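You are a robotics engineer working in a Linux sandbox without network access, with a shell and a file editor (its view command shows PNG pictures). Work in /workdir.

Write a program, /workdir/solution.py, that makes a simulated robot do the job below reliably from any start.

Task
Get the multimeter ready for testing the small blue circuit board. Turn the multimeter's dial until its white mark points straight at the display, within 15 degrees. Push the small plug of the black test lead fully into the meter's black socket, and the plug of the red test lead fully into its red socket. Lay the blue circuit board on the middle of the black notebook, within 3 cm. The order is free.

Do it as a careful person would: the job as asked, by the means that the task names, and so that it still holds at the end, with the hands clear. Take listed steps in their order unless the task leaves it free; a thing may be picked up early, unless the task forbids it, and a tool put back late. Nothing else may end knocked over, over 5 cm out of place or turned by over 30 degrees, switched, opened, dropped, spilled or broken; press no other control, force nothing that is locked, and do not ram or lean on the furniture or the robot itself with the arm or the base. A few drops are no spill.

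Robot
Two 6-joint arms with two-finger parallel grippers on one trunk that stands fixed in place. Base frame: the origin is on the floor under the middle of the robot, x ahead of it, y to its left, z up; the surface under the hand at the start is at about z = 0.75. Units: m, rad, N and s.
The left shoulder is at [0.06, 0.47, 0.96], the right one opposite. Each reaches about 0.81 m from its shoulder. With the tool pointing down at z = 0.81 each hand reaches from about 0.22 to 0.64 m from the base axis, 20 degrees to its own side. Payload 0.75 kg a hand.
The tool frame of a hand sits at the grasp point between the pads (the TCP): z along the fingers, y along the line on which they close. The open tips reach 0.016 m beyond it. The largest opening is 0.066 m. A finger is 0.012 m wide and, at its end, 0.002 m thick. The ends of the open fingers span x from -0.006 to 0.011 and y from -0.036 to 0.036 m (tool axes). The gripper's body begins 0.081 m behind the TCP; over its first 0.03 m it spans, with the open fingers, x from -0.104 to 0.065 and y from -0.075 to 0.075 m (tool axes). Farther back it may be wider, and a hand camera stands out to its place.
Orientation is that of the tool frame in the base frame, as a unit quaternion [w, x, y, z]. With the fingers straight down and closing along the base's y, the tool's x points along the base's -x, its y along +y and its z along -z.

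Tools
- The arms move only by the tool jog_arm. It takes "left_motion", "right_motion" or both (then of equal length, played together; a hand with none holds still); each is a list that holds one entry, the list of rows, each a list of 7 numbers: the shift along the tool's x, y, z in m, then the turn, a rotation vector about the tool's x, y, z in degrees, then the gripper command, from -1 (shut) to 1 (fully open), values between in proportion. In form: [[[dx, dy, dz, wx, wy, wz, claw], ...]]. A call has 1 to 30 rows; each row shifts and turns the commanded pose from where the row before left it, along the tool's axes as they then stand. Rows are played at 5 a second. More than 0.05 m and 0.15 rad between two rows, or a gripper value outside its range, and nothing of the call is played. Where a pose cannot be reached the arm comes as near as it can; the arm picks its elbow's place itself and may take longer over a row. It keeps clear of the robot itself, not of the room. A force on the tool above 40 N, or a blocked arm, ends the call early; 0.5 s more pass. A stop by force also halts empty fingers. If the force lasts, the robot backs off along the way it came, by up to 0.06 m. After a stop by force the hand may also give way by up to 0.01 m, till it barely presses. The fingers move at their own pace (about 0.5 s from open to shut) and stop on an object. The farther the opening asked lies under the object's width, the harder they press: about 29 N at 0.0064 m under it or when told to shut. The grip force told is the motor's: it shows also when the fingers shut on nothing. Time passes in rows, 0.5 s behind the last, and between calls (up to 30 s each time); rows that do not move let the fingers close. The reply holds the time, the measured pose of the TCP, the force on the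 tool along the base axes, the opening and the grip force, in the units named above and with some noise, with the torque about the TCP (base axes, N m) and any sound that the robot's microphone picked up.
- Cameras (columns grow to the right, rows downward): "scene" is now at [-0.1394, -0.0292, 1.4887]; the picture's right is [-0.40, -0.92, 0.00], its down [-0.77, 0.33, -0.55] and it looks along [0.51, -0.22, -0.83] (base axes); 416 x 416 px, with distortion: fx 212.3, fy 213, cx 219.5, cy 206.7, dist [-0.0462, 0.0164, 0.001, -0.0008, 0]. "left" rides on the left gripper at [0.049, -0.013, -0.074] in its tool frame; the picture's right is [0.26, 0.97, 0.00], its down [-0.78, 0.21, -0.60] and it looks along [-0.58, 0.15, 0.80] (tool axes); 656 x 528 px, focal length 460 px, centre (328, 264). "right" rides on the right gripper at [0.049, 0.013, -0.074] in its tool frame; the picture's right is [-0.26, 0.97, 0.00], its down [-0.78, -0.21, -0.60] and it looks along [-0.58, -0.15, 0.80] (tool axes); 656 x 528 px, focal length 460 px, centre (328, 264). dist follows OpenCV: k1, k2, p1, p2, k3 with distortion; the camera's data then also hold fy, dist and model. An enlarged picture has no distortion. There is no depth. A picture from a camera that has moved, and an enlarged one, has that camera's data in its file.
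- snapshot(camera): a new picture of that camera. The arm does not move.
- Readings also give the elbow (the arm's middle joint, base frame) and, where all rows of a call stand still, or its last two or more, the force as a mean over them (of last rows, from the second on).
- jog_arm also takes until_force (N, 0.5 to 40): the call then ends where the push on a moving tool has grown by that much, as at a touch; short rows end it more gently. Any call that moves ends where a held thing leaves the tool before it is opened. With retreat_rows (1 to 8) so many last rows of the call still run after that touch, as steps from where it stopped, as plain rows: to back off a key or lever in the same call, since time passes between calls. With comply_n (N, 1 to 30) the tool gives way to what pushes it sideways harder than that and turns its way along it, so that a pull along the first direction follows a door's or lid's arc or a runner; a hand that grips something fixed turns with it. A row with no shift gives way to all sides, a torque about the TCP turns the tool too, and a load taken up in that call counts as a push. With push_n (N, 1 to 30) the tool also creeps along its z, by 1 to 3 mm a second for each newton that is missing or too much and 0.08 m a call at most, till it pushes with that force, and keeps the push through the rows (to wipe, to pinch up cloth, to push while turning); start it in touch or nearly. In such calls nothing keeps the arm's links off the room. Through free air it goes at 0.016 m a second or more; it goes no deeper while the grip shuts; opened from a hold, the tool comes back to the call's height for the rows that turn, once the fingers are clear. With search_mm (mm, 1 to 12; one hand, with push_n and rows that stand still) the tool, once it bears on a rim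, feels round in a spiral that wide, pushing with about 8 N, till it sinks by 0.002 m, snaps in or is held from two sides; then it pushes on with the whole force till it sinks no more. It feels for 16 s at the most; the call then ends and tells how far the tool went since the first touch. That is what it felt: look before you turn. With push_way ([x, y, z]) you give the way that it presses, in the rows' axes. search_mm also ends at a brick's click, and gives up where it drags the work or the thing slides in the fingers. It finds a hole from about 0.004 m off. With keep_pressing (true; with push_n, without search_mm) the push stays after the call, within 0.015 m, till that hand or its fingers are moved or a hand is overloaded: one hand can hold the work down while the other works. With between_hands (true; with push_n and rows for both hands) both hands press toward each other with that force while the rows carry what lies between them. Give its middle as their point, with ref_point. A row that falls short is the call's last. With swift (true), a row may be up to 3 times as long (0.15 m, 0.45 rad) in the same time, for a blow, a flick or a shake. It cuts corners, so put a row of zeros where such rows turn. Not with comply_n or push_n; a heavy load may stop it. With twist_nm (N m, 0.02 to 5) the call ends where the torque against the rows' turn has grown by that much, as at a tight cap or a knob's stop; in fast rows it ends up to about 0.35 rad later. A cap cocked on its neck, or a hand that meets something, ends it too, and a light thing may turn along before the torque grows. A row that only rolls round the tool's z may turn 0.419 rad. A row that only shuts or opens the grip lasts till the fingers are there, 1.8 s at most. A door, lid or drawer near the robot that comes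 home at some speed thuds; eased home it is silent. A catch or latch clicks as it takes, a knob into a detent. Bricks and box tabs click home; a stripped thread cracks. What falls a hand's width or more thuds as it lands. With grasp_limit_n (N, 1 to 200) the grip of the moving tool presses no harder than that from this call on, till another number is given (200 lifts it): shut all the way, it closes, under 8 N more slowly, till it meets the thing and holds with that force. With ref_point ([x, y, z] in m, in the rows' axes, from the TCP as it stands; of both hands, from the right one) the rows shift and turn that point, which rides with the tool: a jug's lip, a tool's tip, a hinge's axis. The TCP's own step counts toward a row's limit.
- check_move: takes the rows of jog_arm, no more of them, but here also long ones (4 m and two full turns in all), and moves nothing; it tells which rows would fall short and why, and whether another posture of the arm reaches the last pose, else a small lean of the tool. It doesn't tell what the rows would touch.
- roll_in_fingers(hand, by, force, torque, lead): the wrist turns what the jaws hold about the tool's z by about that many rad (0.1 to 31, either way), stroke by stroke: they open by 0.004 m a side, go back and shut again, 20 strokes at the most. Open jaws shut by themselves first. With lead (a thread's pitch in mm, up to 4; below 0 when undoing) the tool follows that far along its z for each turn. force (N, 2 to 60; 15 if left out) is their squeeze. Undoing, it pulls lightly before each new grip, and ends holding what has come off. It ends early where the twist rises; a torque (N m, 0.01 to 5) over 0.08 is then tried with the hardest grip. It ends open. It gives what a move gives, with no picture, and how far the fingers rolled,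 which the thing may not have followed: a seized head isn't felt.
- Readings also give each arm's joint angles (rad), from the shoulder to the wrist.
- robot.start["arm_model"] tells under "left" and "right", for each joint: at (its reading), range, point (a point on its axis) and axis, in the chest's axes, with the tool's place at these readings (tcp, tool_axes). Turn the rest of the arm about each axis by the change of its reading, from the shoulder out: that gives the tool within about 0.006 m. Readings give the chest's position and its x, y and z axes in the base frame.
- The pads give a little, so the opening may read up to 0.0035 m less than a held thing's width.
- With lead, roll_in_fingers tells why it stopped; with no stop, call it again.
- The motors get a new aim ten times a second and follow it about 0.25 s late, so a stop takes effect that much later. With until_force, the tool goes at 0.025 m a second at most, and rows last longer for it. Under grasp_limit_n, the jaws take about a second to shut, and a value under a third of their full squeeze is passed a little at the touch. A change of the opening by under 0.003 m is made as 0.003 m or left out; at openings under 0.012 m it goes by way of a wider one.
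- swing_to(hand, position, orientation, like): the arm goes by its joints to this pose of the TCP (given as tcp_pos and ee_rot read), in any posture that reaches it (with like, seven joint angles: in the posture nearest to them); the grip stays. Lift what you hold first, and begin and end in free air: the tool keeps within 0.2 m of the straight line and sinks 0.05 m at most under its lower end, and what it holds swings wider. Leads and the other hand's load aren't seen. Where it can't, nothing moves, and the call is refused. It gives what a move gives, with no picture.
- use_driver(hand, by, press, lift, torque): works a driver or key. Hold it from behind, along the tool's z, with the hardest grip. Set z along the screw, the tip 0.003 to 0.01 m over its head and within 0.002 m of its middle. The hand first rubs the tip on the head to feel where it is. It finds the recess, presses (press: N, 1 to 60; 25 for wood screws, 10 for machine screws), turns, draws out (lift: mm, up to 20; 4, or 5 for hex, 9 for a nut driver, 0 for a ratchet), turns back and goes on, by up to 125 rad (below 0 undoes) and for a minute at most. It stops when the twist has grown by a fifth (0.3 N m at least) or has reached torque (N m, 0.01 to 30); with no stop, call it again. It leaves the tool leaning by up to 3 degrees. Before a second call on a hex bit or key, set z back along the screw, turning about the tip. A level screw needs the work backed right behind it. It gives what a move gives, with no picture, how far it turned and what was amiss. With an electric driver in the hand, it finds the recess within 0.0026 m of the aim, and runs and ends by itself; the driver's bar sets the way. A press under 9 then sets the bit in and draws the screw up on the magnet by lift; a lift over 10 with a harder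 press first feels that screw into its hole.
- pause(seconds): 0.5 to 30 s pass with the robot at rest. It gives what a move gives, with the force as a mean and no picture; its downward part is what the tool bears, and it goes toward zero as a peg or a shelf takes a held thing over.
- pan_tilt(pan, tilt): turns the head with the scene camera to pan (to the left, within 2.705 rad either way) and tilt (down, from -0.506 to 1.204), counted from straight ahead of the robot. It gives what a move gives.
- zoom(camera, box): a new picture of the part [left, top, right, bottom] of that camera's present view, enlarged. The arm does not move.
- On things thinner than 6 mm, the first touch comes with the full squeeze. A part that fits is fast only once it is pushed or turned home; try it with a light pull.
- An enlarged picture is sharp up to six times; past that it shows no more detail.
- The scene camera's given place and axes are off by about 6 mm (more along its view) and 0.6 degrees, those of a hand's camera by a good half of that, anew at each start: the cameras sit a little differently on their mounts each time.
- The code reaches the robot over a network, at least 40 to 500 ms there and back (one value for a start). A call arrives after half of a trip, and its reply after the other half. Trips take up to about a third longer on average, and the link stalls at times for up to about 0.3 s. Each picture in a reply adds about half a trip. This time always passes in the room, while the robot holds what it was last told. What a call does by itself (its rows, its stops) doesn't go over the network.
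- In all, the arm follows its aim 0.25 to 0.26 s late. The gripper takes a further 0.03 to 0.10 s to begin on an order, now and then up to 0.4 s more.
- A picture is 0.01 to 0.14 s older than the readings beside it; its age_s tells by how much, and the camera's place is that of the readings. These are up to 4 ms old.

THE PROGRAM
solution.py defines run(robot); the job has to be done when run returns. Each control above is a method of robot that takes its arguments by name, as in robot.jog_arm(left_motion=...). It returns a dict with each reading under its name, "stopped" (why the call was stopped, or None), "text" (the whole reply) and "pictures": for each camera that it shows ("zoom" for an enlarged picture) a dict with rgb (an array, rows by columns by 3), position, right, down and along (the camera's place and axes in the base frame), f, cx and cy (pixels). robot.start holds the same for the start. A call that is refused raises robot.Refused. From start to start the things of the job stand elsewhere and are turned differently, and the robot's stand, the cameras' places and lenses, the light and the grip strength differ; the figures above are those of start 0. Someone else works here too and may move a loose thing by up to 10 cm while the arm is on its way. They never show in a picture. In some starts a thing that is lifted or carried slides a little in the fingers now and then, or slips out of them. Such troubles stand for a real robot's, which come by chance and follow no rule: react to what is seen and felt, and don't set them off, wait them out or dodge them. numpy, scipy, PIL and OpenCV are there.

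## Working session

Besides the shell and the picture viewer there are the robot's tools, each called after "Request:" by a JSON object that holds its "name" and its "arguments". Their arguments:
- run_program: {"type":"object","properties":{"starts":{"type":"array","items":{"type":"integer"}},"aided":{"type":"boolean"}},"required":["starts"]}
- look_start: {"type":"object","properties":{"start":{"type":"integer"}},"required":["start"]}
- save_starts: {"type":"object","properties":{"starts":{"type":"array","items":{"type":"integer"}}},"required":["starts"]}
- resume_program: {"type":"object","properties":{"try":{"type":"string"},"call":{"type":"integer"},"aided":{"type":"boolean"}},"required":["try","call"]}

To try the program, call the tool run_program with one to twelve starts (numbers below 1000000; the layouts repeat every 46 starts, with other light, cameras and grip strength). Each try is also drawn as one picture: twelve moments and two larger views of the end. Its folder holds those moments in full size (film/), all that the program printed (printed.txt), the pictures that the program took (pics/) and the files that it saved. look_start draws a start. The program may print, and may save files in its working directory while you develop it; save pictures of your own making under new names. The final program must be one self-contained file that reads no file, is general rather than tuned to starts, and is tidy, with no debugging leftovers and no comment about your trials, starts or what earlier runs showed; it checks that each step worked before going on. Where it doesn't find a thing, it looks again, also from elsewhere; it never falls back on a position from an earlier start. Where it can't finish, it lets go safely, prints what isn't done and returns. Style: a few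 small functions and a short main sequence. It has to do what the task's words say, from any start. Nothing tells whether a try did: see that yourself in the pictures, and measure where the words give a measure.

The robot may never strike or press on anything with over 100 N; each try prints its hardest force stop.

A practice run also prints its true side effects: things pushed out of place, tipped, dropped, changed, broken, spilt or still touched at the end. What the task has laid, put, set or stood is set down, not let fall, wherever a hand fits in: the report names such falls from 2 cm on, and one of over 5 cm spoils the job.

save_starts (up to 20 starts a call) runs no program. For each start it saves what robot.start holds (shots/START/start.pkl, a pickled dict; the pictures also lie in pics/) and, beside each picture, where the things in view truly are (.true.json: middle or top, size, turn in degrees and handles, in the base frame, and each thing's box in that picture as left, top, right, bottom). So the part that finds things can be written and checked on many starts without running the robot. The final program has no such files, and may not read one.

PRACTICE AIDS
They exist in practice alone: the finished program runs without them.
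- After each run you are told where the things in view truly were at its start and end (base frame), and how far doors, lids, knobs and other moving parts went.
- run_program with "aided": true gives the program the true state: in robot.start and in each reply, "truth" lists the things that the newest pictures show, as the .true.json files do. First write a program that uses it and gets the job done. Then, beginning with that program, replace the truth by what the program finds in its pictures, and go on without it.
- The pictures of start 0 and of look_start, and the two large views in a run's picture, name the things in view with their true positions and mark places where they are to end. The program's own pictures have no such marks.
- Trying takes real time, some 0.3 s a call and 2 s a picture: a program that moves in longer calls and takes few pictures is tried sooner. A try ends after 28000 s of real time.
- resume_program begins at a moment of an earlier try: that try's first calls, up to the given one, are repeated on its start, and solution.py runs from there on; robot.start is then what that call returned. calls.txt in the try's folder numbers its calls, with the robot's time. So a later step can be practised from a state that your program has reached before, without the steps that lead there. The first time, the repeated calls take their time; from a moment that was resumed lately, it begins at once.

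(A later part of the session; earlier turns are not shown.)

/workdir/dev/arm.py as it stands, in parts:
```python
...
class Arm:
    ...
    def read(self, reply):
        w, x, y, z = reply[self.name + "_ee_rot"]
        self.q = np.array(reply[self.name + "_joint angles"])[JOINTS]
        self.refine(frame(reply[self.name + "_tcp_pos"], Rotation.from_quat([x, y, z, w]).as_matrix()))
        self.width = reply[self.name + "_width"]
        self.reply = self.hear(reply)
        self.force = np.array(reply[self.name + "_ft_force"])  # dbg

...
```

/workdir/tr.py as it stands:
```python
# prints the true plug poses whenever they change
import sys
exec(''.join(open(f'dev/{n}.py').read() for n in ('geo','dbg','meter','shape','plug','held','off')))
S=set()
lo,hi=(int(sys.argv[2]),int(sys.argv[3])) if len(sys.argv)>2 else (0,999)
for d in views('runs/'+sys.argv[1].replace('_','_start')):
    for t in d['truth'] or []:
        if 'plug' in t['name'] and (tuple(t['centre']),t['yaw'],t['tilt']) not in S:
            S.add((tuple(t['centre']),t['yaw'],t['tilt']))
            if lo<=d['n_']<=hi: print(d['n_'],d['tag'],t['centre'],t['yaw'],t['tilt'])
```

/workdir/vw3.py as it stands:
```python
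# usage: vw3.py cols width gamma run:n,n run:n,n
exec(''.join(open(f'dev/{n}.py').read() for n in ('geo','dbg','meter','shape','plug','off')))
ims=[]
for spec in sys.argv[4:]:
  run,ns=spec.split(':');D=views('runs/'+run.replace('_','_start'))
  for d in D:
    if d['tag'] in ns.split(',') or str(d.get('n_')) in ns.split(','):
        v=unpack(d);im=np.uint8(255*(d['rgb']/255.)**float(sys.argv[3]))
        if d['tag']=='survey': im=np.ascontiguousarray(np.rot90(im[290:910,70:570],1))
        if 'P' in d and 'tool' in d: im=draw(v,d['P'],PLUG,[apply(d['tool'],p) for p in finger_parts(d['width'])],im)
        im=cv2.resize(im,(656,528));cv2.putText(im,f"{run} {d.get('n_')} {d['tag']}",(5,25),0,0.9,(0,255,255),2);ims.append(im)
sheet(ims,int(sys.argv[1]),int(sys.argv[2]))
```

Request:
{"name": "run_program", "arguments": {"starts": [54,93,97,101,103,106,107,119], "aided": true}}

```text
start 54: the program ran to its end; ended at 747 s after 307 calls; force stops 0; side effects: none; picture: runs/065_start54/film.png
truly, at the start (base frame, m): range dial middle [0.352, 0.066, 0.78], turned to 45.0 degrees (shut 0.0, open 270.0); test lead plug middle [0.384, -0.009, 0.757], turned 13.0 degrees; multimeter middle [0.348, 0.067, 0.763], turned 82.0 degrees; salvaged circuit board middle [0.291, -0.024, 0.754], turned -119.0 degrees; notebook middle [0.574, 0.005, 0.756], turned 92.0 degrees; test probe middle [0.398, 0.29, 0.755], turned -90.0 degrees; test lead middle [0.291, 0.249, 0.741]; test probe middle [0.342, -0.16, 0.755], turned -89.0 degrees; small battery middle [0.511, 0.296, 0.759], turned -87.0 degrees; spare circuit board middle [0.42, -0.14, 0.754], turned -90.0 degrees; small battery middle [0.529, 0.238, 0.759], turned -78.0 degrees; test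 lead middle [0.26, 0.084, 0.752]; small battery middle [0.545, 0.295, 0.759], turned -91.0 degrees; case screw middle [0.552, 0.157, 0.756], turned 50.0 degrees; battery tray middle [0.56, 0.27, 0.758], turned -88.0 degrees; small battery middle [0.574, 0.239, 0.759], turned -98.0 degrees
truly, at the end (base frame, m): range dial middle [0.352, 0.068, 0.78], turned to 135.0 degrees (shut 0.0, open 270.0); test lead plug middle [0.404, 0.071, 0.784], turned 113.0 degrees; multimeter middle [0.348, 0.069, 0.763], turned 82.0 degrees; test lead plug middle [0.382, 0.078, 0.784], turned -8.0 degrees; salvaged circuit board middle [0.563, 0.01, 0.767], turned -44.0 degrees; notebook middle [0.573, 0.004, 0.756], turned 92.0 degrees; steel parts dish middle [0.35, -0.38, 0.771], turned -90.0 degrees; test lead middle [0.318, 0.229, 0.757]; test probe middle [0.398, 0.29, 0.755], turned -90.0 degrees; test probe middle [0.336, -0.14, 0.755], turned -81.0 degrees; ruler middle [0.476, -0.26, 0.751], turned -90.0 degrees; test lead middle [0.316, 0.068, 0.765]; spare circuit board middle [0.42, -0.14, 0.754], turned -90.0 degrees; small battery middle [0.511, 0.296, 0.759], turned -87.0 degrees; power resistor middle [0.536, -0.308, 0.758], turned -84.0 degrees; small battery middle [0.529, 0.238, 0.759], turned -78.0 degrees
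truly, parts that move: range dial turns from 0 (shut) to 270 (open) degrees: 45 at the start, 45 to 135 on the way, 135 at the end
Trouble: the red plug was not found.
Trouble: the red plug was not found.
Trouble: the red plug was not found.
All done.
PLAN black 1.25 left flip 0 tilt 12 swing -60
PUSH left 0.107 14 True
PLAN red 0.34 left flip 0 tilt 2 swing 0
PUSH left 0.072 14 True

start 93: the program ran to its end; ended at 394 s after 200 calls; force stops 0; side effects: none; picture: runs/065_start93/film.png
truly, at the start (base frame, m): range dial middle [0.417, 0.065, 0.78], turned to 45.0 degrees (shut 0.0, open 270.0); multimeter middle [0.417, 0.069, 0.763], turned 4.0 degrees; test lead plug middle [0.38, -0.029, 0.757], turned -94.0 degrees; salvaged circuit board middle [0.42, -0.127, 0.754], turned -109.0 degrees; notebook middle [0.583, -0.048, 0.756], turned -89.0 degrees; spare circuit board middle [0.42, -0.19, 0.754], turned -90.0 degrees; test probe middle [0.341, -0.21, 0.756], turned -90.0 degrees; glass fuse middle [0.542, -0.253, 0.757], turned -98.0 degrees; test lead middle [0.35, 0.198, 0.752]; ruler middle [0.476, -0.31, 0.751], turned -90.0 degrees; blown fuse middle [0.582, -0.254, 0.757], turned -88.0 degrees; test probe middle [0.403, 0.24, 0.755], turned -89.0 degrees; power resistor middle [0.536, -0.358, 0.758], turned -84.0 degrees; glass fuse middle [0.622, -0.255, 0.757], turned -78.0 degrees; small battery middle [0.529, 0.188, 0.759], turned -78.0 degrees; parts tray middle [0.585, -0.32, 0.758], turned -92.0 degrees
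truly, at the end (base frame, m): range dial middle [0.418, 0.064, 0.781], turned to 134.9 degrees (shut 0.0, open 270.0); test lead plug middle [0.435, 0.012, 0.785], turned 82.0 degrees; multimeter middle [0.416, 0.068, 0.765], turned 5.0 degrees; test lead plug middle [0.43, 0.035, 0.785], turned -40.0 degrees; salvaged circuit board middle [0.58, -0.047, 0.767], turned -140.0 degrees; notebook middle [0.583, -0.048, 0.756], turned -89.0 degrees; steel parts dish middle [0.35, -0.43, 0.771], turned -90.0 degrees; test lead middle [0.354, 0.202, 0.755]; test probe middle [0.342, -0.21, 0.755], turned -89.0 degrees; test probe middle [0.403, 0.24, 0.755], turned -89.0 degrees; spare circuit board middle [0.42, -0.19, 0.754], turned -90.0 degrees; ruler middle [0.476, -0.31, 0.751], turned -90.0 degrees; small battery middle [0.511, 0.246, 0.759], turned -87.0 degrees; power resistor middle [0.536, -0.358, 0.758], turned -84.0 degrees; small battery middle [0.545, 0.245, 0.759], turned -91.0 degrees; small battery middle [0.529, 0.188, 0.759], turned -78.0 degrees
truly, parts that move: range dial turns from 0 (shut) to 270 (open) degrees: 45 at the start, 44.4 to 134.9 on the way, 134.9 at the end
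All done.
PLAN red 1.03 left flip 180 tilt 12 swing 45
PUSH left 0.042 6 True
PLAN black 1.04 right flip 180 tilt 22 swing -15
PUSH right 0.04 26 True

start 97: the program ran to its end; ended at 508 s after 216 calls; force stops 0; side effects: none; picture: runs/065_start97/film.png
truly, at the start (base frame, m): range dial middle [0.415, -0.021, 0.78], turned to 45.0 degrees (shut 0.0, open 270.0); test lead plug middle [0.361, -0.161, 0.757], turned 60.0 degrees; multimeter middle [0.416, -0.017, 0.763], turned -20.0 degrees; salvaged circuit board middle [0.433, -0.126, 0.754], turned 111.0 degrees; notebook middle [0.627, -0.116, 0.756], turned -112.0 degrees; test probe middle [0.342, -0.26, 0.755], turned -90.0 degrees; spare circuit board middle [0.42, -0.24, 0.754], turned -90.0 degrees; ruler middle [0.476, -0.36, 0.751], turned -90.0 degrees; test probe middle [0.398, 0.19, 0.755], turned -90.0 degrees; glass fuse middle [0.542, -0.303, 0.757], turned -98.0 degrees; test lead middle [0.255, -0.049, 0.743]; test lead middle [0.304, 0.242, 0.75]; small battery middle [0.529, 0.138, 0.759], turned -78.0 degrees; small battery middle [0.511, 0.196, 0.759], turned -87.0 degrees; blown fuse middle [0.582, -0.304, 0.757], turned -88.0 degrees; steel parts dish middle [0.35, -0.48, 0.771], turned -90.0 degrees
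truly, at the end (base frame, m): range dial middle [0.413, -0.017, 0.78], turned to 135.0 degrees (shut 0.0, open 270.0); test lead plug middle [0.409, -0.072, 0.784], turned 69.0 degrees; multimeter middle [0.414, -0.013, 0.763], turned -18.0 degrees; test lead plug middle [0.415, -0.048, 0.784], turned -81.0 degrees; salvaged circuit board middle [0.622, -0.116, 0.767], turned 32.0 degrees; notebook middle [0.627, -0.116, 0.756], turned -112.0 degrees; test probe middle [0.342, -0.26, 0.755], turned -90.0 degrees; steel parts dish middle [0.35, -0.48, 0.771], turned -90.0 degrees; spare circuit board middle [0.42, -0.24, 0.754], turned -90.0 degrees; test probe middle [0.398, 0.19, 0.755], turned -90.0 degrees; test lead middle [0.363, 0.162, 0.757]; ruler middle [0.476, -0.36, 0.751], turned -90.0 degrees; glass fuse middle [0.542, -0.303, 0.757], turned -98.0 degrees; small battery middle [0.511, 0.196, 0.759], turned -87.0 degrees; test lead middle [0.26, -0.042, 0.742]; power resistor middle [0.536, -0.408, 0.758], turned -84.0 degrees
truly, parts that move: range dial turns from 0 (shut) to 270 (open) degrees: 45 at the start, 44.2 to 135.4 on the way, 135 at the end
All done.
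PLAN black 0.21 right flip 180 tilt 12 swing 0
PUSH right 0.099 14 True
PLAN red 0.0 left flip 0 tilt 12 swing None
STOPOVER
PLAN red 1.64 left flip 180 tilt 22 swing 30
PUSH left 0.031 18 True

start 101: the program ran to its end; ended at 398 s after 213 calls; force stops 0; side effects: none; picture: runs/065_start101/film.png
truly, at the start (base frame, m): range dial middle [0.386, 0.045, 0.78], turned to 45.0 degrees (shut 0.0, open 270.0); test lead plug middle [0.315, -0.106, 0.757], turned -32.0 degrees; multimeter middle [0.385, 0.041, 0.763], turned 168.0 degrees; salvaged circuit board middle [0.405, -0.08, 0.754], turned 131.0 degrees; notebook middle [0.59, -0.097, 0.756], turned -78.0 degrees; test probe middle [0.292, -0.21, 0.755], turned -90.0 degrees; spare circuit board middle [0.37, -0.19, 0.754], turned -90.0 degrees; test lead middle [0.309, 0.236, 0.752]; test probe middle [0.348, 0.24, 0.755], turned -90.0 degrees; case screw middle [0.502, 0.107, 0.756], turned 50.0 degrees; small battery middle [0.479, 0.188, 0.759], turned -78.0 degrees; case screw middle [0.516, 0.097, 0.756], turned -50.0 degrees; small battery middle [0.461, 0.246, 0.759], turned -87.0 degrees; case screw middle [0.529, 0.106, 0.756], turned 5.0 degrees; screw tray middle [0.525, 0.1, 0.756], turned -94.0 degrees; ruler middle [0.426, -0.31, 0.751], turned -90.0 degrees
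truly, at the end (base frame, m): range dial middle [0.385, 0.045, 0.78], turned to 135.0 degrees (shut 0.0, open 270.0); test lead plug middle [0.376, 0.097, 0.784], turned -17.0 degrees; multimeter middle [0.384, 0.041, 0.763], turned 169.0 degrees; test lead plug middle [0.373, 0.078, 0.784], turned 29.0 degrees; salvaged circuit board middle [0.589, -0.1, 0.767], turned 125.0 degrees; notebook middle [0.59, -0.097, 0.756], turned -78.0 degrees; test lead middle [0.316, 0.234, 0.756]; steel parts dish middle [0.3, -0.43, 0.771], turned -90.0 degrees; test probe middle [0.348, 0.24, 0.755], turned -90.0 degrees; test probe middle [0.292, -0.21, 0.755], turned -89.0 degrees; spare circuit board middle [0.37, -0.19, 0.754], turned -90.0 degrees; ruler middle [0.426, -0.31, 0.751], turned -90.0 degrees; small battery middle [0.461, 0.246, 0.759], turned -87.0 degrees; computer power button middle [0.455, 0.547, 1.121], slid to -0.0 (shut 0.0, open 0.002); power resistor middle [0.486, -0.358, 0.758], turned -84.0 degrees; small battery middle [0.495, 0.245, 0.759], turned -91.0 degrees
truly, parts that move: range dial turns from 0 (shut) to 270 (open) degrees: 45 at the start, 43.9 to 135 on the way, 135 at the end; computer power button slides from 0 (shut) to 2 (open) mm: -0 at the start, -0 to -0 on the way, -0 at the end
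Trouble: a place is out of the left arm's reach.
All done.
PLAN red 0.39 left flip 180 tilt 12 swing -45
PUSH left 0.091 6 True
PLAN black 1.86 left flip 180 tilt 12 swing 90
PUSH left 0.133 22 True

start 103: the program ran to its end; ended at 2233 s after 601 calls; force stops 0; side effects: none; picture: runs/065_start103/film.png
truly, at the start (base frame, m): range dial middle [0.352, 0.102, 0.78], turned to 45.0 degrees (shut 0.0, open 270.0); multimeter middle [0.348, 0.103, 0.763], turned 76.0 degrees; salvaged circuit board middle [0.346, -0.042, 0.754], turned -86.0 degrees; notebook middle [0.563, -0.056, 0.756], turned 89.0 degrees; spare circuit board middle [0.37, -0.19, 0.754], turned -90.0 degrees; test probe middle [0.292, -0.21, 0.755], turned -89.0 degrees; test probe middle [0.35, 0.24, 0.756], turned -90.0 degrees; test lead middle [0.324, 0.301, 0.753]; small battery middle [0.479, 0.188, 0.759], turned -78.0 degrees; small battery middle [0.461, 0.246, 0.759], turned -87.0 degrees; glass fuse middle [0.492, -0.253, 0.757], turned -98.0 degrees; test lead middle [0.193, 0.001, 0.712]; case screw middle [0.502, 0.107, 0.756], turned 50.0 degrees; small battery middle [0.495, 0.245, 0.759], turned -91.0 degrees; ruler middle [0.426, -0.31, 0.751], turned -90.0 degrees; case screw middle [0.516, 0.097, 0.756], turned -50.0 degrees
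truly, at the end (base frame, m): range dial middle [0.35, 0.102, 0.78], turned to 135.0 degrees (shut 0.0, open 270.0); test lead plug middle [0.379, 0.095, 0.782], turned -177.0 degrees; multimeter middle [0.346, 0.103, 0.763], turned 77.0 degrees; test lead plug middle [0.384, 0.113, 0.784], turned -58.0 degrees; salvaged circuit board middle [0.557, -0.05, 0.767], turned -139.0 degrees; notebook middle [0.562, -0.057, 0.756], turned 90.0 degrees; steel parts dish middle [0.3, -0.43, 0.771], turned -90.0 degrees; test lead middle [0.355, 0.265, 0.756]; test probe middle [0.352, 0.24, 0.755], turned -89.0 degrees; test probe middle [0.293, -0.211, 0.756], turned -87.0 degrees; ruler middle [0.426, -0.31, 0.751], turned -90.0 degrees; spare circuit board middle [0.37, -0.19, 0.754], turned -90.0 degrees; small battery middle [0.461, 0.246, 0.759], turned -87.0 degrees; computer power button middle [0.455, 0.547, 1.121], slid to -0.0 (shut 0.0, open 0.002); power resistor middle [0.486, -0.358, 0.758], turned -84.0 degrees; glass fuse middle [0.492, -0.253, 0.757], turned -98.0 degrees
truly, parts that move: range dial turns from 0 (shut) to 270 (open) degrees: 45 at the start, 44.5 to 135 on the way, 135 at the end; computer power button slides from 0 (shut) to 2 (open) mm: -0 at the start, -0 to -0 on the way, -0 at the end
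Trouble: the black plug lies out of reach.
Trouble: the black plug was not found.
Trouble: the black plug is out of reach.
Trouble: the black plug is not where it was seen.
Trouble: the black plug lies out of reach.
Trouble: the black plug lies out of reach.
Trouble: the black plug is not where it was seen.
Trouble: the black plug lies out of reach.
Trouble: the black plug lies out of reach.
Trouble: the black plug lies out of reach.
Trouble: the black plug lies out of reach.
Trouble: the black plug is not where it was seen.
Trouble: the black plug is not where it was seen.
Trouble: the black plug lies out of reach.
Trouble: the plug is not in the fingers.
Not done: the black plug.
SWING right [  4. -14. -52. -23.  98.  21.] [  2. -24. -18. 
PLAN red 0.23 left flip 0 tilt 12 swing -45
PUSH left 0.053 6 True
PLAN black 1.2 left flip 0 tilt 2 swing 0
PUSH left 0.091 18 True
PLAN black 2.63 left flip 0 tilt 12 swing -90
SWING left [ 10. -11.   3.  -4.  15.  25.] [  1. -12.  -0.  
PLAN black 3.32 left flip 0 tilt 12 swing -90

start 106: the program ran to its end; ended at 421 s after 199 calls; force stops 0; side effects: none; picture: runs/065_start106/film.png
truly, at the start (base frame, m): range dial middle [0.351, 0.092, 0.78], turned to 45.0 degrees (shut 0.0, open 270.0); multimeter middle [0.351, 0.096, 0.763], turned 7.0 degrees; salvaged circuit board middle [0.249, -0.098, 0.754], turned -24.0 degrees; notebook middle [0.583, -0.069, 0.756], turned -91.0 degrees; test probe middle [0.351, 0.24, 0.756], turned -90.0 degrees; small battery middle [0.479, 0.188, 0.759], turned -78.0 degrees; small battery middle [0.461, 0.246, 0.759], turned -87.0 degrees; small battery middle [0.495, 0.245, 0.759], turned -91.0 degrees; test lead middle [0.287, 0.109, 0.752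]; battery tray middle [0.51, 0.22, 0.758], turned -88.0 degrees; small battery middle [0.524, 0.189, 0.759], turned -98.0 degrees; small battery middle [0.529, 0.245, 0.759], turned -95.0 degrees; case screw middle [0.529, 0.106, 0.756], turned 5.0 degrees; screw tray middle [0.525, 0.1, 0.756], turned -94.0 degrees; test probe middle [0.292, -0.21, 0.755], turned -90.0 degrees; spare circuit board middle [0.37, -0.19, 0.754], turned -90.0 degrees
truly, at the end (base frame, m): range dial middle [0.353, 0.092, 0.78], turned to 135.0 degrees (shut 0.0, open 270.0); test lead plug middle [0.369, 0.043, 0.784], turned 37.0 degrees; multimeter middle [0.353, 0.096, 0.763], turned 7.0 degrees; test lead plug middle [0.371, 0.066, 0.784], turned -84.0 degrees; salvaged circuit board middle [0.585, -0.069, 0.767], turned -144.0 degrees; notebook middle [0.583, -0.069, 0.756], turned -91.0 degrees; steel parts dish middle [0.3, -0.43, 0.771], turned -90.0 degrees; test probe middle [0.351, 0.24, 0.756], turned -90.0 degrees; test probe middle [0.294, -0.17, 0.755], turned -95.0 degrees; spare circuit board middle [0.37, -0.19, 0.754], turned -90.0 degrees; ruler middle [0.426, -0.31, 0.751], turned -90.0 degrees; test lead middle [0.292, 0.142, 0.757]; small battery middle [0.461, 0.246, 0.759], turned -87.0 degrees; power resistor middle [0.486, -0.358, 0.758], turned -84.0 degrees; glass fuse middle [0.492, -0.253, 0.757], turned -98.0 degrees; small battery middle [0.495, 0.245, 0.759], turned -91.0 degrees
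truly, parts that move: range dial turns from 0 (shut) to 270 (open) degrees: 45 at the start, 44.7 to 135.2 on the way, 135 at the end
All done.
PLAN black 0.83 left flip 180 tilt 2 swing -60
PUSH left 0.066 10 True
PLAN red 2.24 left flip 180 tilt 2 swing 0
PUSH left 0.08 14 True

start 107: the program ran to its end; ended at 394 s after 205 calls; force stops 0; side effects: none; picture: runs/065_start107/film.png
truly, at the start (base frame, m): range dial middle [0.39, 0.098, 0.78], turned to 45.0 degrees (shut 0.0, open 270.0); test lead plug middle [0.39, -0.032, 0.757], turned -31.0 degrees; multimeter middle [0.391, 0.094, 0.763], turned -172.0 degrees; salvaged circuit board middle [0.401, -0.128, 0.754], turned 135.0 degrees; notebook middle [0.619, -0.065, 0.756], turned 1.0 degrees; test probe middle [0.342, -0.21, 0.755], turned -89.0 degrees; test lead middle [0.345, 0.168, 0.755]; spare circuit board middle [0.42, -0.19, 0.754], turned -90.0 degrees; test probe middle [0.402, 0.24, 0.755], turned -90.0 degrees; test lead middle [0.249, 0.017, 0.723]; small battery middle [0.529, 0.188, 0.759], turned -78.0 degrees; small battery middle [0.511, 0.246, 0.759], turned -87.0 degrees; ruler middle [0.476, -0.31, 0.751], turned -90.0 degrees; glass fuse middle [0.542, -0.252, 0.757], turned -98.0 degrees; case screw middle [0.552, 0.108, 0.756], turned 50.0 degrees; small battery middle [0.545, 0.245, 0.759], turned -91.0 degrees
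truly, at the end (base frame, m): range dial middle [0.387, 0.101, 0.78], turned to 135.0 degrees (shut 0.0, open 270.0); test lead plug middle [0.364, 0.151, 0.784], turned -67.0 degrees; multimeter middle [0.388, 0.097, 0.763], turned -171.0 degrees; test lead plug middle [0.367, 0.126, 0.784], turned 85.0 degrees; salvaged circuit board middle [0.611, -0.067, 0.767], turned 129.0 degrees; notebook middle [0.612, -0.069, 0.756], turned 2.0 degrees; steel parts dish middle [0.35, -0.43, 0.771], turned -90.0 degrees; test lead middle [0.331, 0.19, 0.756]; test probe middle [0.342, -0.21, 0.755], turned -89.0 degrees; test probe middle [0.402, 0.24, 0.755], turned -90.0 degrees; spare circuit board middle [0.42, -0.19, 0.754], turned -90.0 degrees; ruler middle [0.476, -0.31, 0.751], turned -90.0 degrees; small battery middle [0.511, 0.246, 0.759], turned -87.0 degrees; power resistor middle [0.536, -0.358, 0.758], turned -84.0 degrees; glass fuse middle [0.542, -0.252, 0.757], turned -98.0 degrees; test lead middle [0.249, 0.035, 0.724]
truly, parts that move: range dial turns from 0 (shut) to 270 (open) degrees: 45 at the start, 44.3 to 135.7 on the way, 135 at the end
All done.
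SWING right [ -0.  -6. -80. -31. 131.   3.] [  2. -11. -16. 
PLAN red 0.68 left flip 0 tilt 2 swing -15
PUSH left 0.13 18 True
PLAN black 2.18 left flip 180 tilt 22 swing 15
PUSH left 0.211 26 True

start 119: the program ran to its end; ended at 596 s after 279 calls; force stops 0; side effects: none; picture: runs/065_start119/film.png
truly, at the start (base frame, m): range dial middle [0.418, -0.029, 0.78], turned to 45.0 degrees (shut 0.0, open 270.0); multimeter middle [0.422, -0.028, 0.763], turned -81.0 degrees; salvaged circuit board middle [0.32, -0.13, 0.754], turned -160.0 degrees; notebook middle [0.61, -0.116, 0.756], turned 93.0 degrees; test lead middle [0.341, 0.137, 0.752]; test probe middle [0.402, 0.19, 0.755], turned -90.0 degrees; test lead middle [0.243, -0.083, 0.743]; spare circuit board middle [0.42, -0.24, 0.754], turned -90.0 degrees; test probe middle [0.342, -0.26, 0.755], turned -89.0 degrees; small battery middle [0.529, 0.138, 0.759], turned -78.0 degrees; case screw middle [0.552, 0.057, 0.756], turned 50.0 degrees; small battery middle [0.511, 0.196, 0.759], turned -87.0 degrees; case screw middle [0.566, 0.047, 0.756], turned -50.0 degrees; screw tray middle [0.575, 0.05, 0.756], turned -94.0 degrees; case screw middle [0.579, 0.056, 0.756], turned 5.0 degrees; ruler middle [0.476, -0.36, 0.751], turned -90.0 degrees
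truly, at the end (base frame, m): range dial middle [0.416, -0.031, 0.78], turned to 135.0 degrees (shut 0.0, open 270.0); test lead plug middle [0.366, -0.056, 0.784], turned 26.0 degrees; multimeter middle [0.42, -0.031, 0.763], turned -80.0 degrees; test lead plug middle [0.389, -0.055, 0.784], turned 127.0 degrees; salvaged circuit board middle [0.615, -0.116, 0.767], turned -146.0 degrees; notebook middle [0.61, -0.116, 0.756], turned 93.0 degrees; test probe middle [0.342, -0.26, 0.755], turned -90.0 degrees; steel parts dish middle [0.35, -0.48, 0.771], turned -90.0 degrees; spare circuit board middle [0.42, -0.24, 0.754], turned -90.0 degrees; test probe middle [0.402, 0.19, 0.755], turned -90.0 degrees; test lead middle [0.357, 0.126, 0.756]; test lead middle [0.364, -0.11, 0.758]; ruler middle [0.476, -0.36, 0.751], turned -90.0 degrees; glass fuse middle [0.542, -0.303, 0.757], turned -98.0 degrees; small battery middle [0.511, 0.196, 0.759], turned -87.0 degrees; power resistor middle [0.536, -0.408, 0.758], turned -84.0 degrees
truly, parts that move: range dial turns from 0 (shut) to 270 (open) degrees: 45 at the start, 44.5 to 135 on the way, 135 at the end
All done.
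PLAN red 1.37 right flip 180 tilt 2 swing 90
PUSH right 0.051 22 False
STOPOVER
PLAN red 0.49 right flip 180 tilt 12 swing -60
PUSH right 0.063 18 True
PLAN black 0.34 right flip 180 tilt 12 swing 15
PUSH right 0.104 10 True
```

```bash
cd /workdir && grep -v -E '^(offsets|mount|   nudge|  travel|sight)' runs/065_start103/log.txt | cut -c1-130 | awk '/PLAN black/{f=1} f' | head -64; python3 tr.py 065_103 | awk '{printf "%s | ", $0} END{print ""}' | cut -c1-1500
```

```text
PLAN black 1.2 left flip 0 tilt 2 swing 0
see plug black 1.65 [278.8  -2.7 751.1] yaw 17.5 z [0.045 0.006 0.999] 0
keep 36 plug
   glide [-0.1  1.1  1.5] [ 0.8  8.1 -1.9  8.2 -4.2 -1.5]
see plug black 1.84 [278.6  -2.9 751.2] yaw 17.6 z [0.044 0.009 0.999] 0
keep 37 plug
   glide [-0.9  1.9 -1.6] [ 1.5  8.2  0.3  6.1 -0.9 -4.6]
plug shut None [280.7  -2.2 773.4] yaw -162.9 z [-0.008 -0.011 -1.   ] [  5.3 -14.8  -1.8] [0.17, -0.03, -0.01] 0.0076 33.0 []
see held 1.69 [ 0.2 -0.3 -0.5  0.4 -0.4  0.7] 0.0076
keep 38 held
see held 1.53 [-0.  -0.   0.1  0.7 -0.   0.8] 0.0076
keep 39 held
keep 40 sight
   glide [1.2 0.1 1.3] [ -2.  -33.3   9.5  -2.9  -7.1   0.8]
   glide [ 0.3 -1.   1.2] [ 0.4  9.3  6.5 -2.7 -3.   0.7]
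see held 1.22 [-0.3 -0.1  0.7  0.7 -0.3  0.5] 0.0076
keep 41 held
glimpse 24 29 [-0.1 -0.3 -0.1 -0.   0.1 -0.1]
keep 42 sight
  over [-0.3 -0.4 12.2  0.  -0.4  0. ]
see held 1.37 [-0.   0.   0.   0.8  0.1  0.5] 0.0076
keep 43 held
glimpse 24 28 [ 0.2  0.1 -0.2 -0.   0.1 -0. ]
keep 44 sight
  over [-0.3 -0.4  6.   0.4 -0.4 -0.1]
  press 6 [-0.2 -0.5  2.6] [-9.4  9.4 11.6] False
  press 10 [-0.2 -0.8  2.5] [-3.9  4.  16. ] False
  press 14 [-0.1 -0.5  2.3] [ 4.3 -6.5 18.7] False
HEARD ['heard: snap']
  press 18 [-0.7 -0.4  1.3] [-1.  -0.2 19.6] True
PUSH left 0.091 18 True
  eased [-0.1 -0.3  1.5] [-13.2  13.4   5.4]
HEARD ['heard: pop']
   glide [ 1.7  0.9 -2. ] [  1.2 -35.3   2.3   2.2  -5.5  -0.4]
keep 45 sight
SEATED black 0.07 [ 0.2  0.2 -0.  -0.1 -0.  16.3]
keep 46 seated
keep 47 sight
SEATED black 0.29 [-0.3  0.3 -0.2  0.1 -0.  -2. ]
keep 48 seated
keep 49 sight
SEATED black 0.29 [-0.5  0.1 -0.3  0.1  0.5  3.7]
keep 50 seated
keep 51 sight
see plug black 0.63 [369.5 109.4 776.4] yaw 167.0 z [0.257 0.154 0.954] 12
see plug black 0.67 [411.9 119.3 780.2] yaw 162.2 z [0.268 0.678 0.685] 47
see plug black 0.72 [397.4 153.2 781.7] yaw -13.9 z [-0.215 -0.947  0.238] 76
see plug black 0.82 [372.7 112.5 788.6] yaw 167.7 z [-0.199 -0.437 -0.877] -152
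keep 52 plug
see plug black 0.04 [309.4  40.1 750.1] yaw 79.6 z [-0.041  0.04   0.998] -3
see plug black 0.03 [301.7  42.  752.1] yaw 69.0 z [ 0.537 -0.204  0.819] 35
see plug black 0.07 [319.6  42.4 754.5] yaw 78.2 z [-0.979  0.204  0.014] -89
see plug black 0.09 [318.2  45.  760.7] yaw 78.3 z [-0.842  0.208 -0.497] -120
keep 53 plug
keep 54 survey
guess 0.57 [ 292.7 -216.6  750. ] yaw -100.0 z [0. 0. 1.]
see plug black 0.49 [ 288.1 -223.1  749.5] yaw 82.6 z [-0.08  -0.044  0.996] -4
see plug black 0.49 [ 294.3 -222.9  751.1] yaw 100.6 z [-0.477 -0.056  0.877] -29
see plug black 0.45 [ 278.5 -195.6  752.6] yaw -89.3 z [ 0.883 -0.002  0.469] -62
see plug black 0.65 [ 285.5 -192.8  765.6] yaw -93.6 z [ 0.323 -0.019 -0.946] -161
keep 55 plug
guess 0.54 [429.4 126.5 750. ] yaw 140.0 z [0. 0. 1.]
see plug black 0.48 [415.8 119.9 750. ] yaw 175.2 z [ 0.076 -0.077  0.994] -4
see plug black 0.5 [405.2 105.9 752.5] yaw 156.7 z [0.354 0.371 0.859] 29
2 sight [0.282, -0.001, 0.757] -164.0 2 | 3 sight [0.261, 0.197, 0.757] -79.0 0 | 26 held [0.26, 0.202, 0.785] -79.0 1 | 27 held [0.38, 0.108, 0.819] -60.0 1 | 28 sight [0.38, 0.107, 0.819] -60.0 1 | 29 held [0.387, 0.113, 0.794] -58.0 0 | 30 sight [0.388, 0.113, 0.794] -58.0 0 | 31 held [0.387, 0.113, 0.789] -58.0 1 | 33 sight [0.387, 0.112, 0.784] -58.0 0 | 38 held [0.278, 0.004, 0.779] -164.0 3 | 39 held [0.392, 0.078, 0.801] 167.0 3 | 40 sight [0.392, 0.078, 0.802] 168.0 3 | 41 held [0.41, 0.102, 0.796] 168.0 1 | 42 sight [0.41, 0.103, 0.795] 168.0 1 | 43 held [0.41, 0.102, 0.789] 167.0 1 | 44 sight [0.41, 0.103, 0.789] 167.0 1 | 45 sight [0.394, 0.097, 0.786] -143.0 112 | 45 sight [0.388, 0.112, 0.784] -59.0 0 | 46 seated [0.392, 0.098, 0.782] -150.0 102 | 47 sight [0.391, 0.098, 0.78] -154.0 92 | 151 plug [0.391, 0.098, 0.78] -155.0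 90 | 152 plug [0.391, 0.098, 0.78] -156.0 90 | 180 plug [0.39, 0.097, 0.78] -158.0 90 | 183 sight [0.379, 0.095, 0.782] -177.0 51 | 183 sight [0.384, 0.113, 0.784] -58.0 0 | 
```

```bash
cd /workdir && python3 vw3.py 4 480 0.6 065_103:42,43,44,45 062_54:56,57,58,59 062_54:93,94,95,96
```

```text
(no output)
```

View /workdir/pics/m.png

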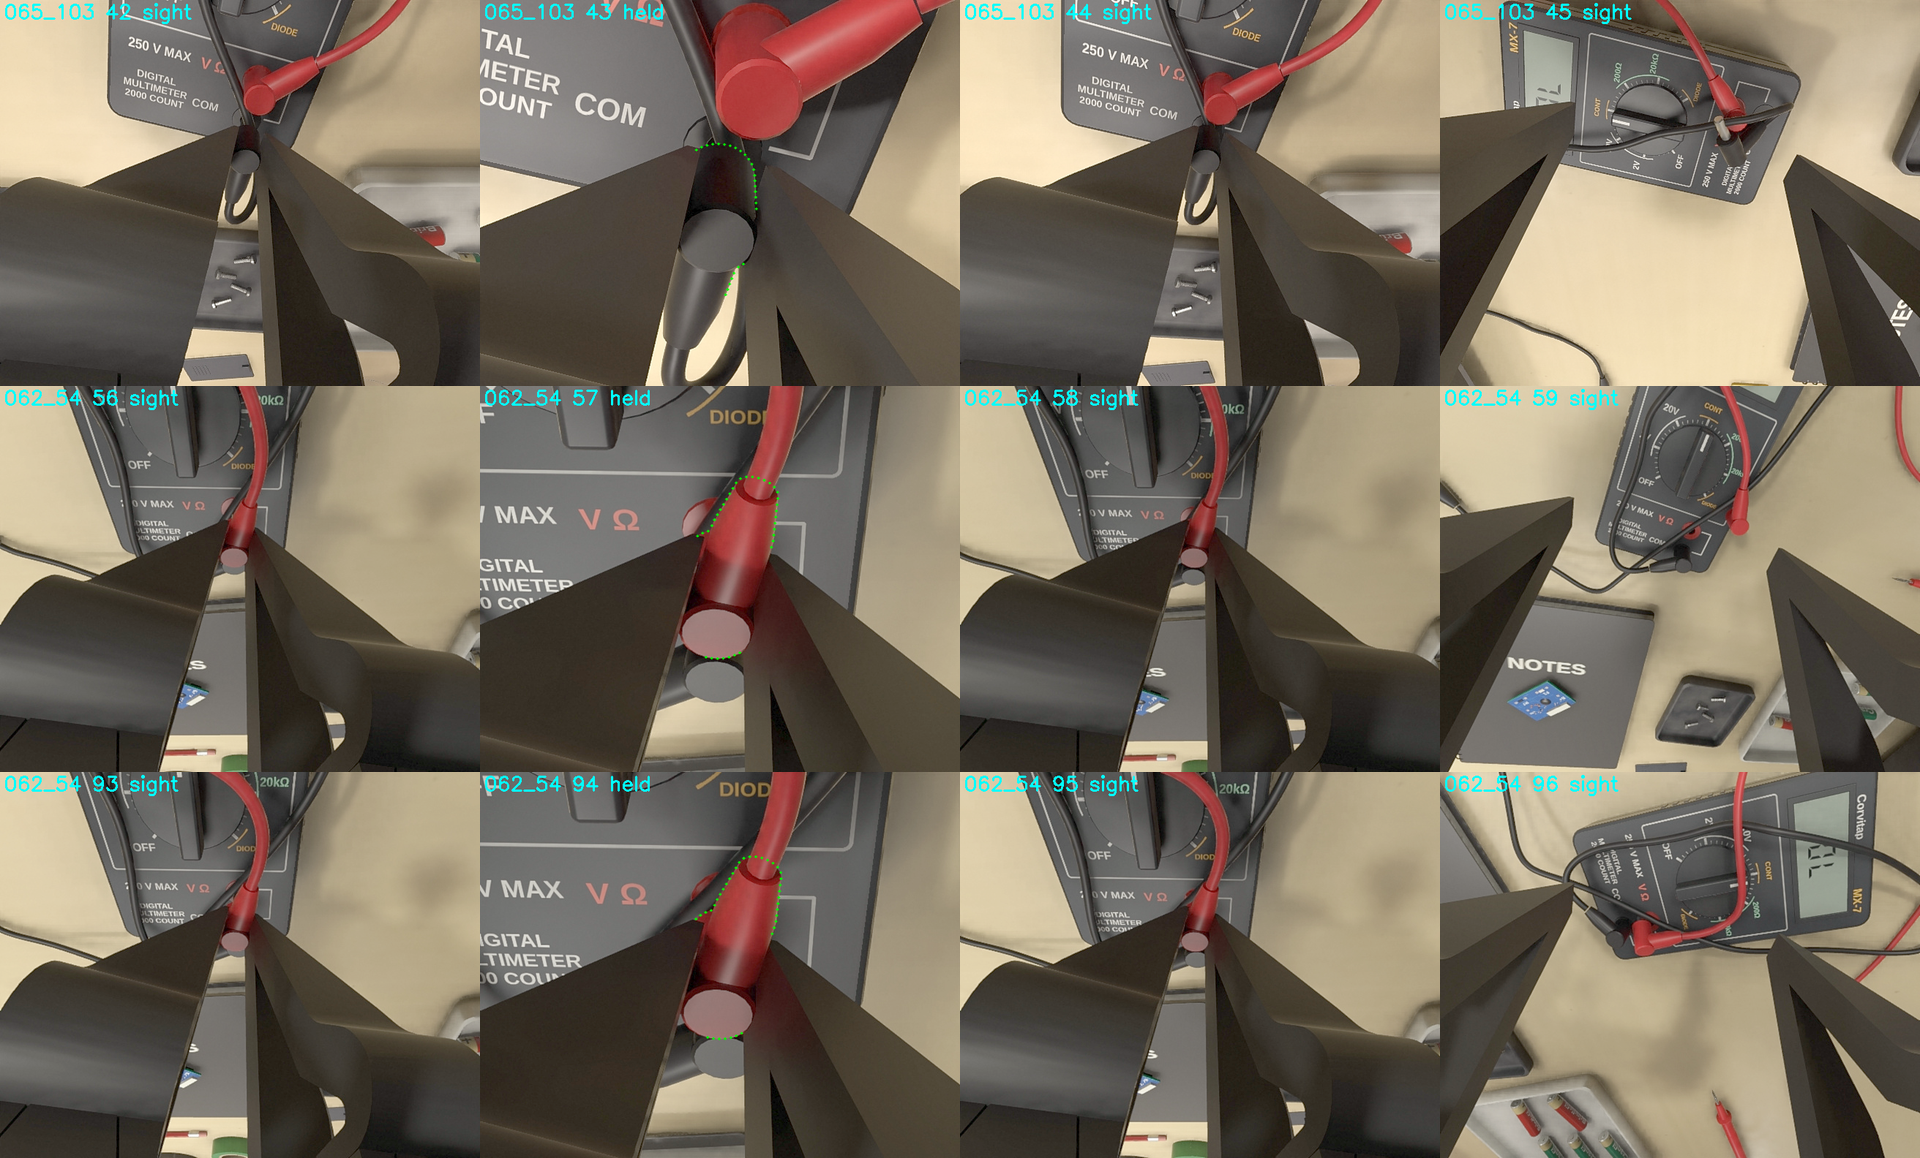

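```bash
cd /workdir && cat > a82.py <<'EOF'
import glob,re
rows=[]
for run in sorted(glob.glob('runs/0[4-6]*')):
    try: L=open(run+'/log.txt').read().split('\n')
    except: continue
    last=None
    for i,l in enumerate(L):
        m=re.match(r'keep (\d+) held',l)
        if m: last=int(m[1])
        if l.startswith('  press 6'):
            zs=[];j=i
            while not L[j].startswith('PUSH') and j<len(L)-1:
                m=re.match(r'  press (\d+) \[(.*?)\]',L[j])
                if m: zs.append(float(m[2].split()[2]))
                j+=1
            pop=any('pop' in x for x in L[j:j+4])
            rows.append((zs[0],run[5:].replace('start',''),last,zs,L[j].split()[-1][0],pop))
print(len(rows))
for r in sorted(rows,reverse=True)[:42]: print(r[1],r[2],r[3],r[4],'POP'*r[5])
print([ (r[1],r[2],r[3],r[4],r[5]) for r in sorted(rows,reverse=True)[42:] if r[4]!='T' or r[5]])
import numpy as np;print(np.percentile([r[0] for r in rows],[5,25,50,75,95]))
EOF
python3 a82.py
```

```text
127
042_24 46 [3.1, 2.9, 2.2, 2.2, 1.2] T 
043_71 69 [2.9, 3.0, 1.9] T 
043_54 152 [2.9, 2.3, 0.7] T 
065_97 31 [2.7, 2.5, 1.8] T 
062_78 30 [2.7, 2.6, 2.5, 1.6] T 
065_103 43 [2.6, 2.5, 2.3, 1.3] T POP
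052_29 54 [2.6, 1.5] T 
043_56 93 [2.6, 2.3, 2.2, 2.1, 2.0, 1.6, 0.0] T 
043_46 43 [2.6, 2.5, 2.2, 2.1, 1.8, 0.0] T 
042_4 46 [2.6, 2.4, 1.1] T 
042_26 30 [2.6, 2.5, 2.4, 1.1] T 
041_49 46 [2.6, 2.7, 2.5, 0.6] T 
062_54 79 [2.5, 2.4, 2.3, 1.1, 0.9, -1.8] T POP
062_54 57 [2.5, 2.5, 2.6, 1.5] T POP
060_4 74 [2.5, 1.4] T 
042_23 52 [2.5, 1.4] T 
052_75 74 [2.4, 2.5, 2.2, 1.2] T 
050_27 38 [2.4, 1.9, 0.8] T 
062_54 74 [2.3, 2.0, 1.9, 1.2] T POP
050_32 52 [2.3, 2.1, 1.5, 0.8, -1.1] T 
050_31 52 [2.3, 2.4, 2.4, 1.0] T 
041_21 48 [2.3, 1.1] T 
065_119 42 [2.2, 1.7, 1.0, 0.1] T 
062_54 42 [2.2, 2.1, 1.9, 1.9, 1.7, 0.2, -3.6] F 
062_54 30 [2.2, 2.0, 1.9, 0.5] T 
050_33 46 [2.2, 1.8, 0.8] T 
049_54 40 [2.2, 2.1, 2.0, 0.9] T 
041_6 53 [2.2, 2.1, 2.0, 2.1, 1.7, 1.4, 0.9, -0.7] T 
065_106 39 [2.1, 1.9, 1.0] T 
062_56 55 [2.1, 1.8, 1.2, -0.1] T 
062_54 94 [2.1, 2.0, 1.1] T POP
043_46 64 [2.1, 2.0, 2.0, 1.6, 0.7] T 
065_54 36 [2.0, 1.8, 0.6] T 
052_73 46 [2.0, 0.9] T 
050_28 46 [2.0, 0.9] T 
050_27 54 [2.0, 2.0, 1.9, 1.9, 0.8] T 
041_13 34 [2.0, 1.2] T 
041_0 53 [2.0, 1.9, 1.8, 0.8] T 
065_93 43 [1.9, 1.8, 1.7, 1.6, 1.6, 0.7] T 
065_54 61 [1.9, 1.8, 0.7] T 
062_75 39 [1.9, 1.6, 1.5, 1.7, 0.4] T 
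062_54 111 [1.9, 1.4, 0.4] T 
[('052_75', 38, [1.9, 1.9, 1.7, 1.7, 1.8, 1.1, -0.5, -2.2, -7.0], 'F', False), ('050_56', 56, [1.8, 1.8, 0.5, 0.0, -2.5], 'F', False), ('042_23', 30, [1.6, 1.5, 1.6, 1.5, 1.4, 1.4, 1.4, 1.4], 'F', False), ('041_4', 46, [1.6, 0.5], 'T', True), ('065_119', 27, [1.5, 1.4, 0.3, -2.0, -7.6], 'F', False), ('041_13', 56, [1.5, 1.4, 1.1, 1.0, 0.8, 0.8, -1.6, -1.8], 'F', False), ('052_75', 34, [1.4, 0.4, 0.4, 0.3, 0.2, 0.1, -1.9, -2.1], 'F', False), ('052_78', 52, [1.2, 0.7, 0.7, 0.6, 0.6, 0.5, -0.3, -2.1], 'F', False), ('050_56', 62, [1.2, -0.9, -1.2], 'F', False), ('049_56', 173, [1.1, 1.1, 1.1, 1.0, 1.0, 1.1, 1.0, 0.9], 'F', False), ('049_56', 167, [1.1, 0.8, 0.8], 'T', True), ('041_13', 50, [0.9, 0.5, -0.1, -0.5, -0.7, -1.6, -2.3, -2.5], 'F', False), ('049_68', 120, [-0.2, -0.4, -0.4, -1.6, -1.7, -2.1, -4.2], 'F', False), ('043_71', 38, [-0.6, -0.7, -0.7, -0.9, -1.0, -2.0, -3.2], 'F', False), ('060_12', 83, [-1.0, -1.4, -1.4, -1.8, -6.2], 'F', False), ('060_12', 78, [-1.1, -1.6], 'F', False), ('061_4', 27, [-6.0], 'F', False)]
[-0.2   1.1   1.5   2.05  2.6 ]
```

```bash
cd /workdir && python3 vw3.py 4 480 0.6 052_75:32,33 050_56:54,55 042_23:28,29 041_4:44,45 065_119:25,26 041_13:48,49 052_78:50,51 049_56:165,166
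```

```text
(no output)
```

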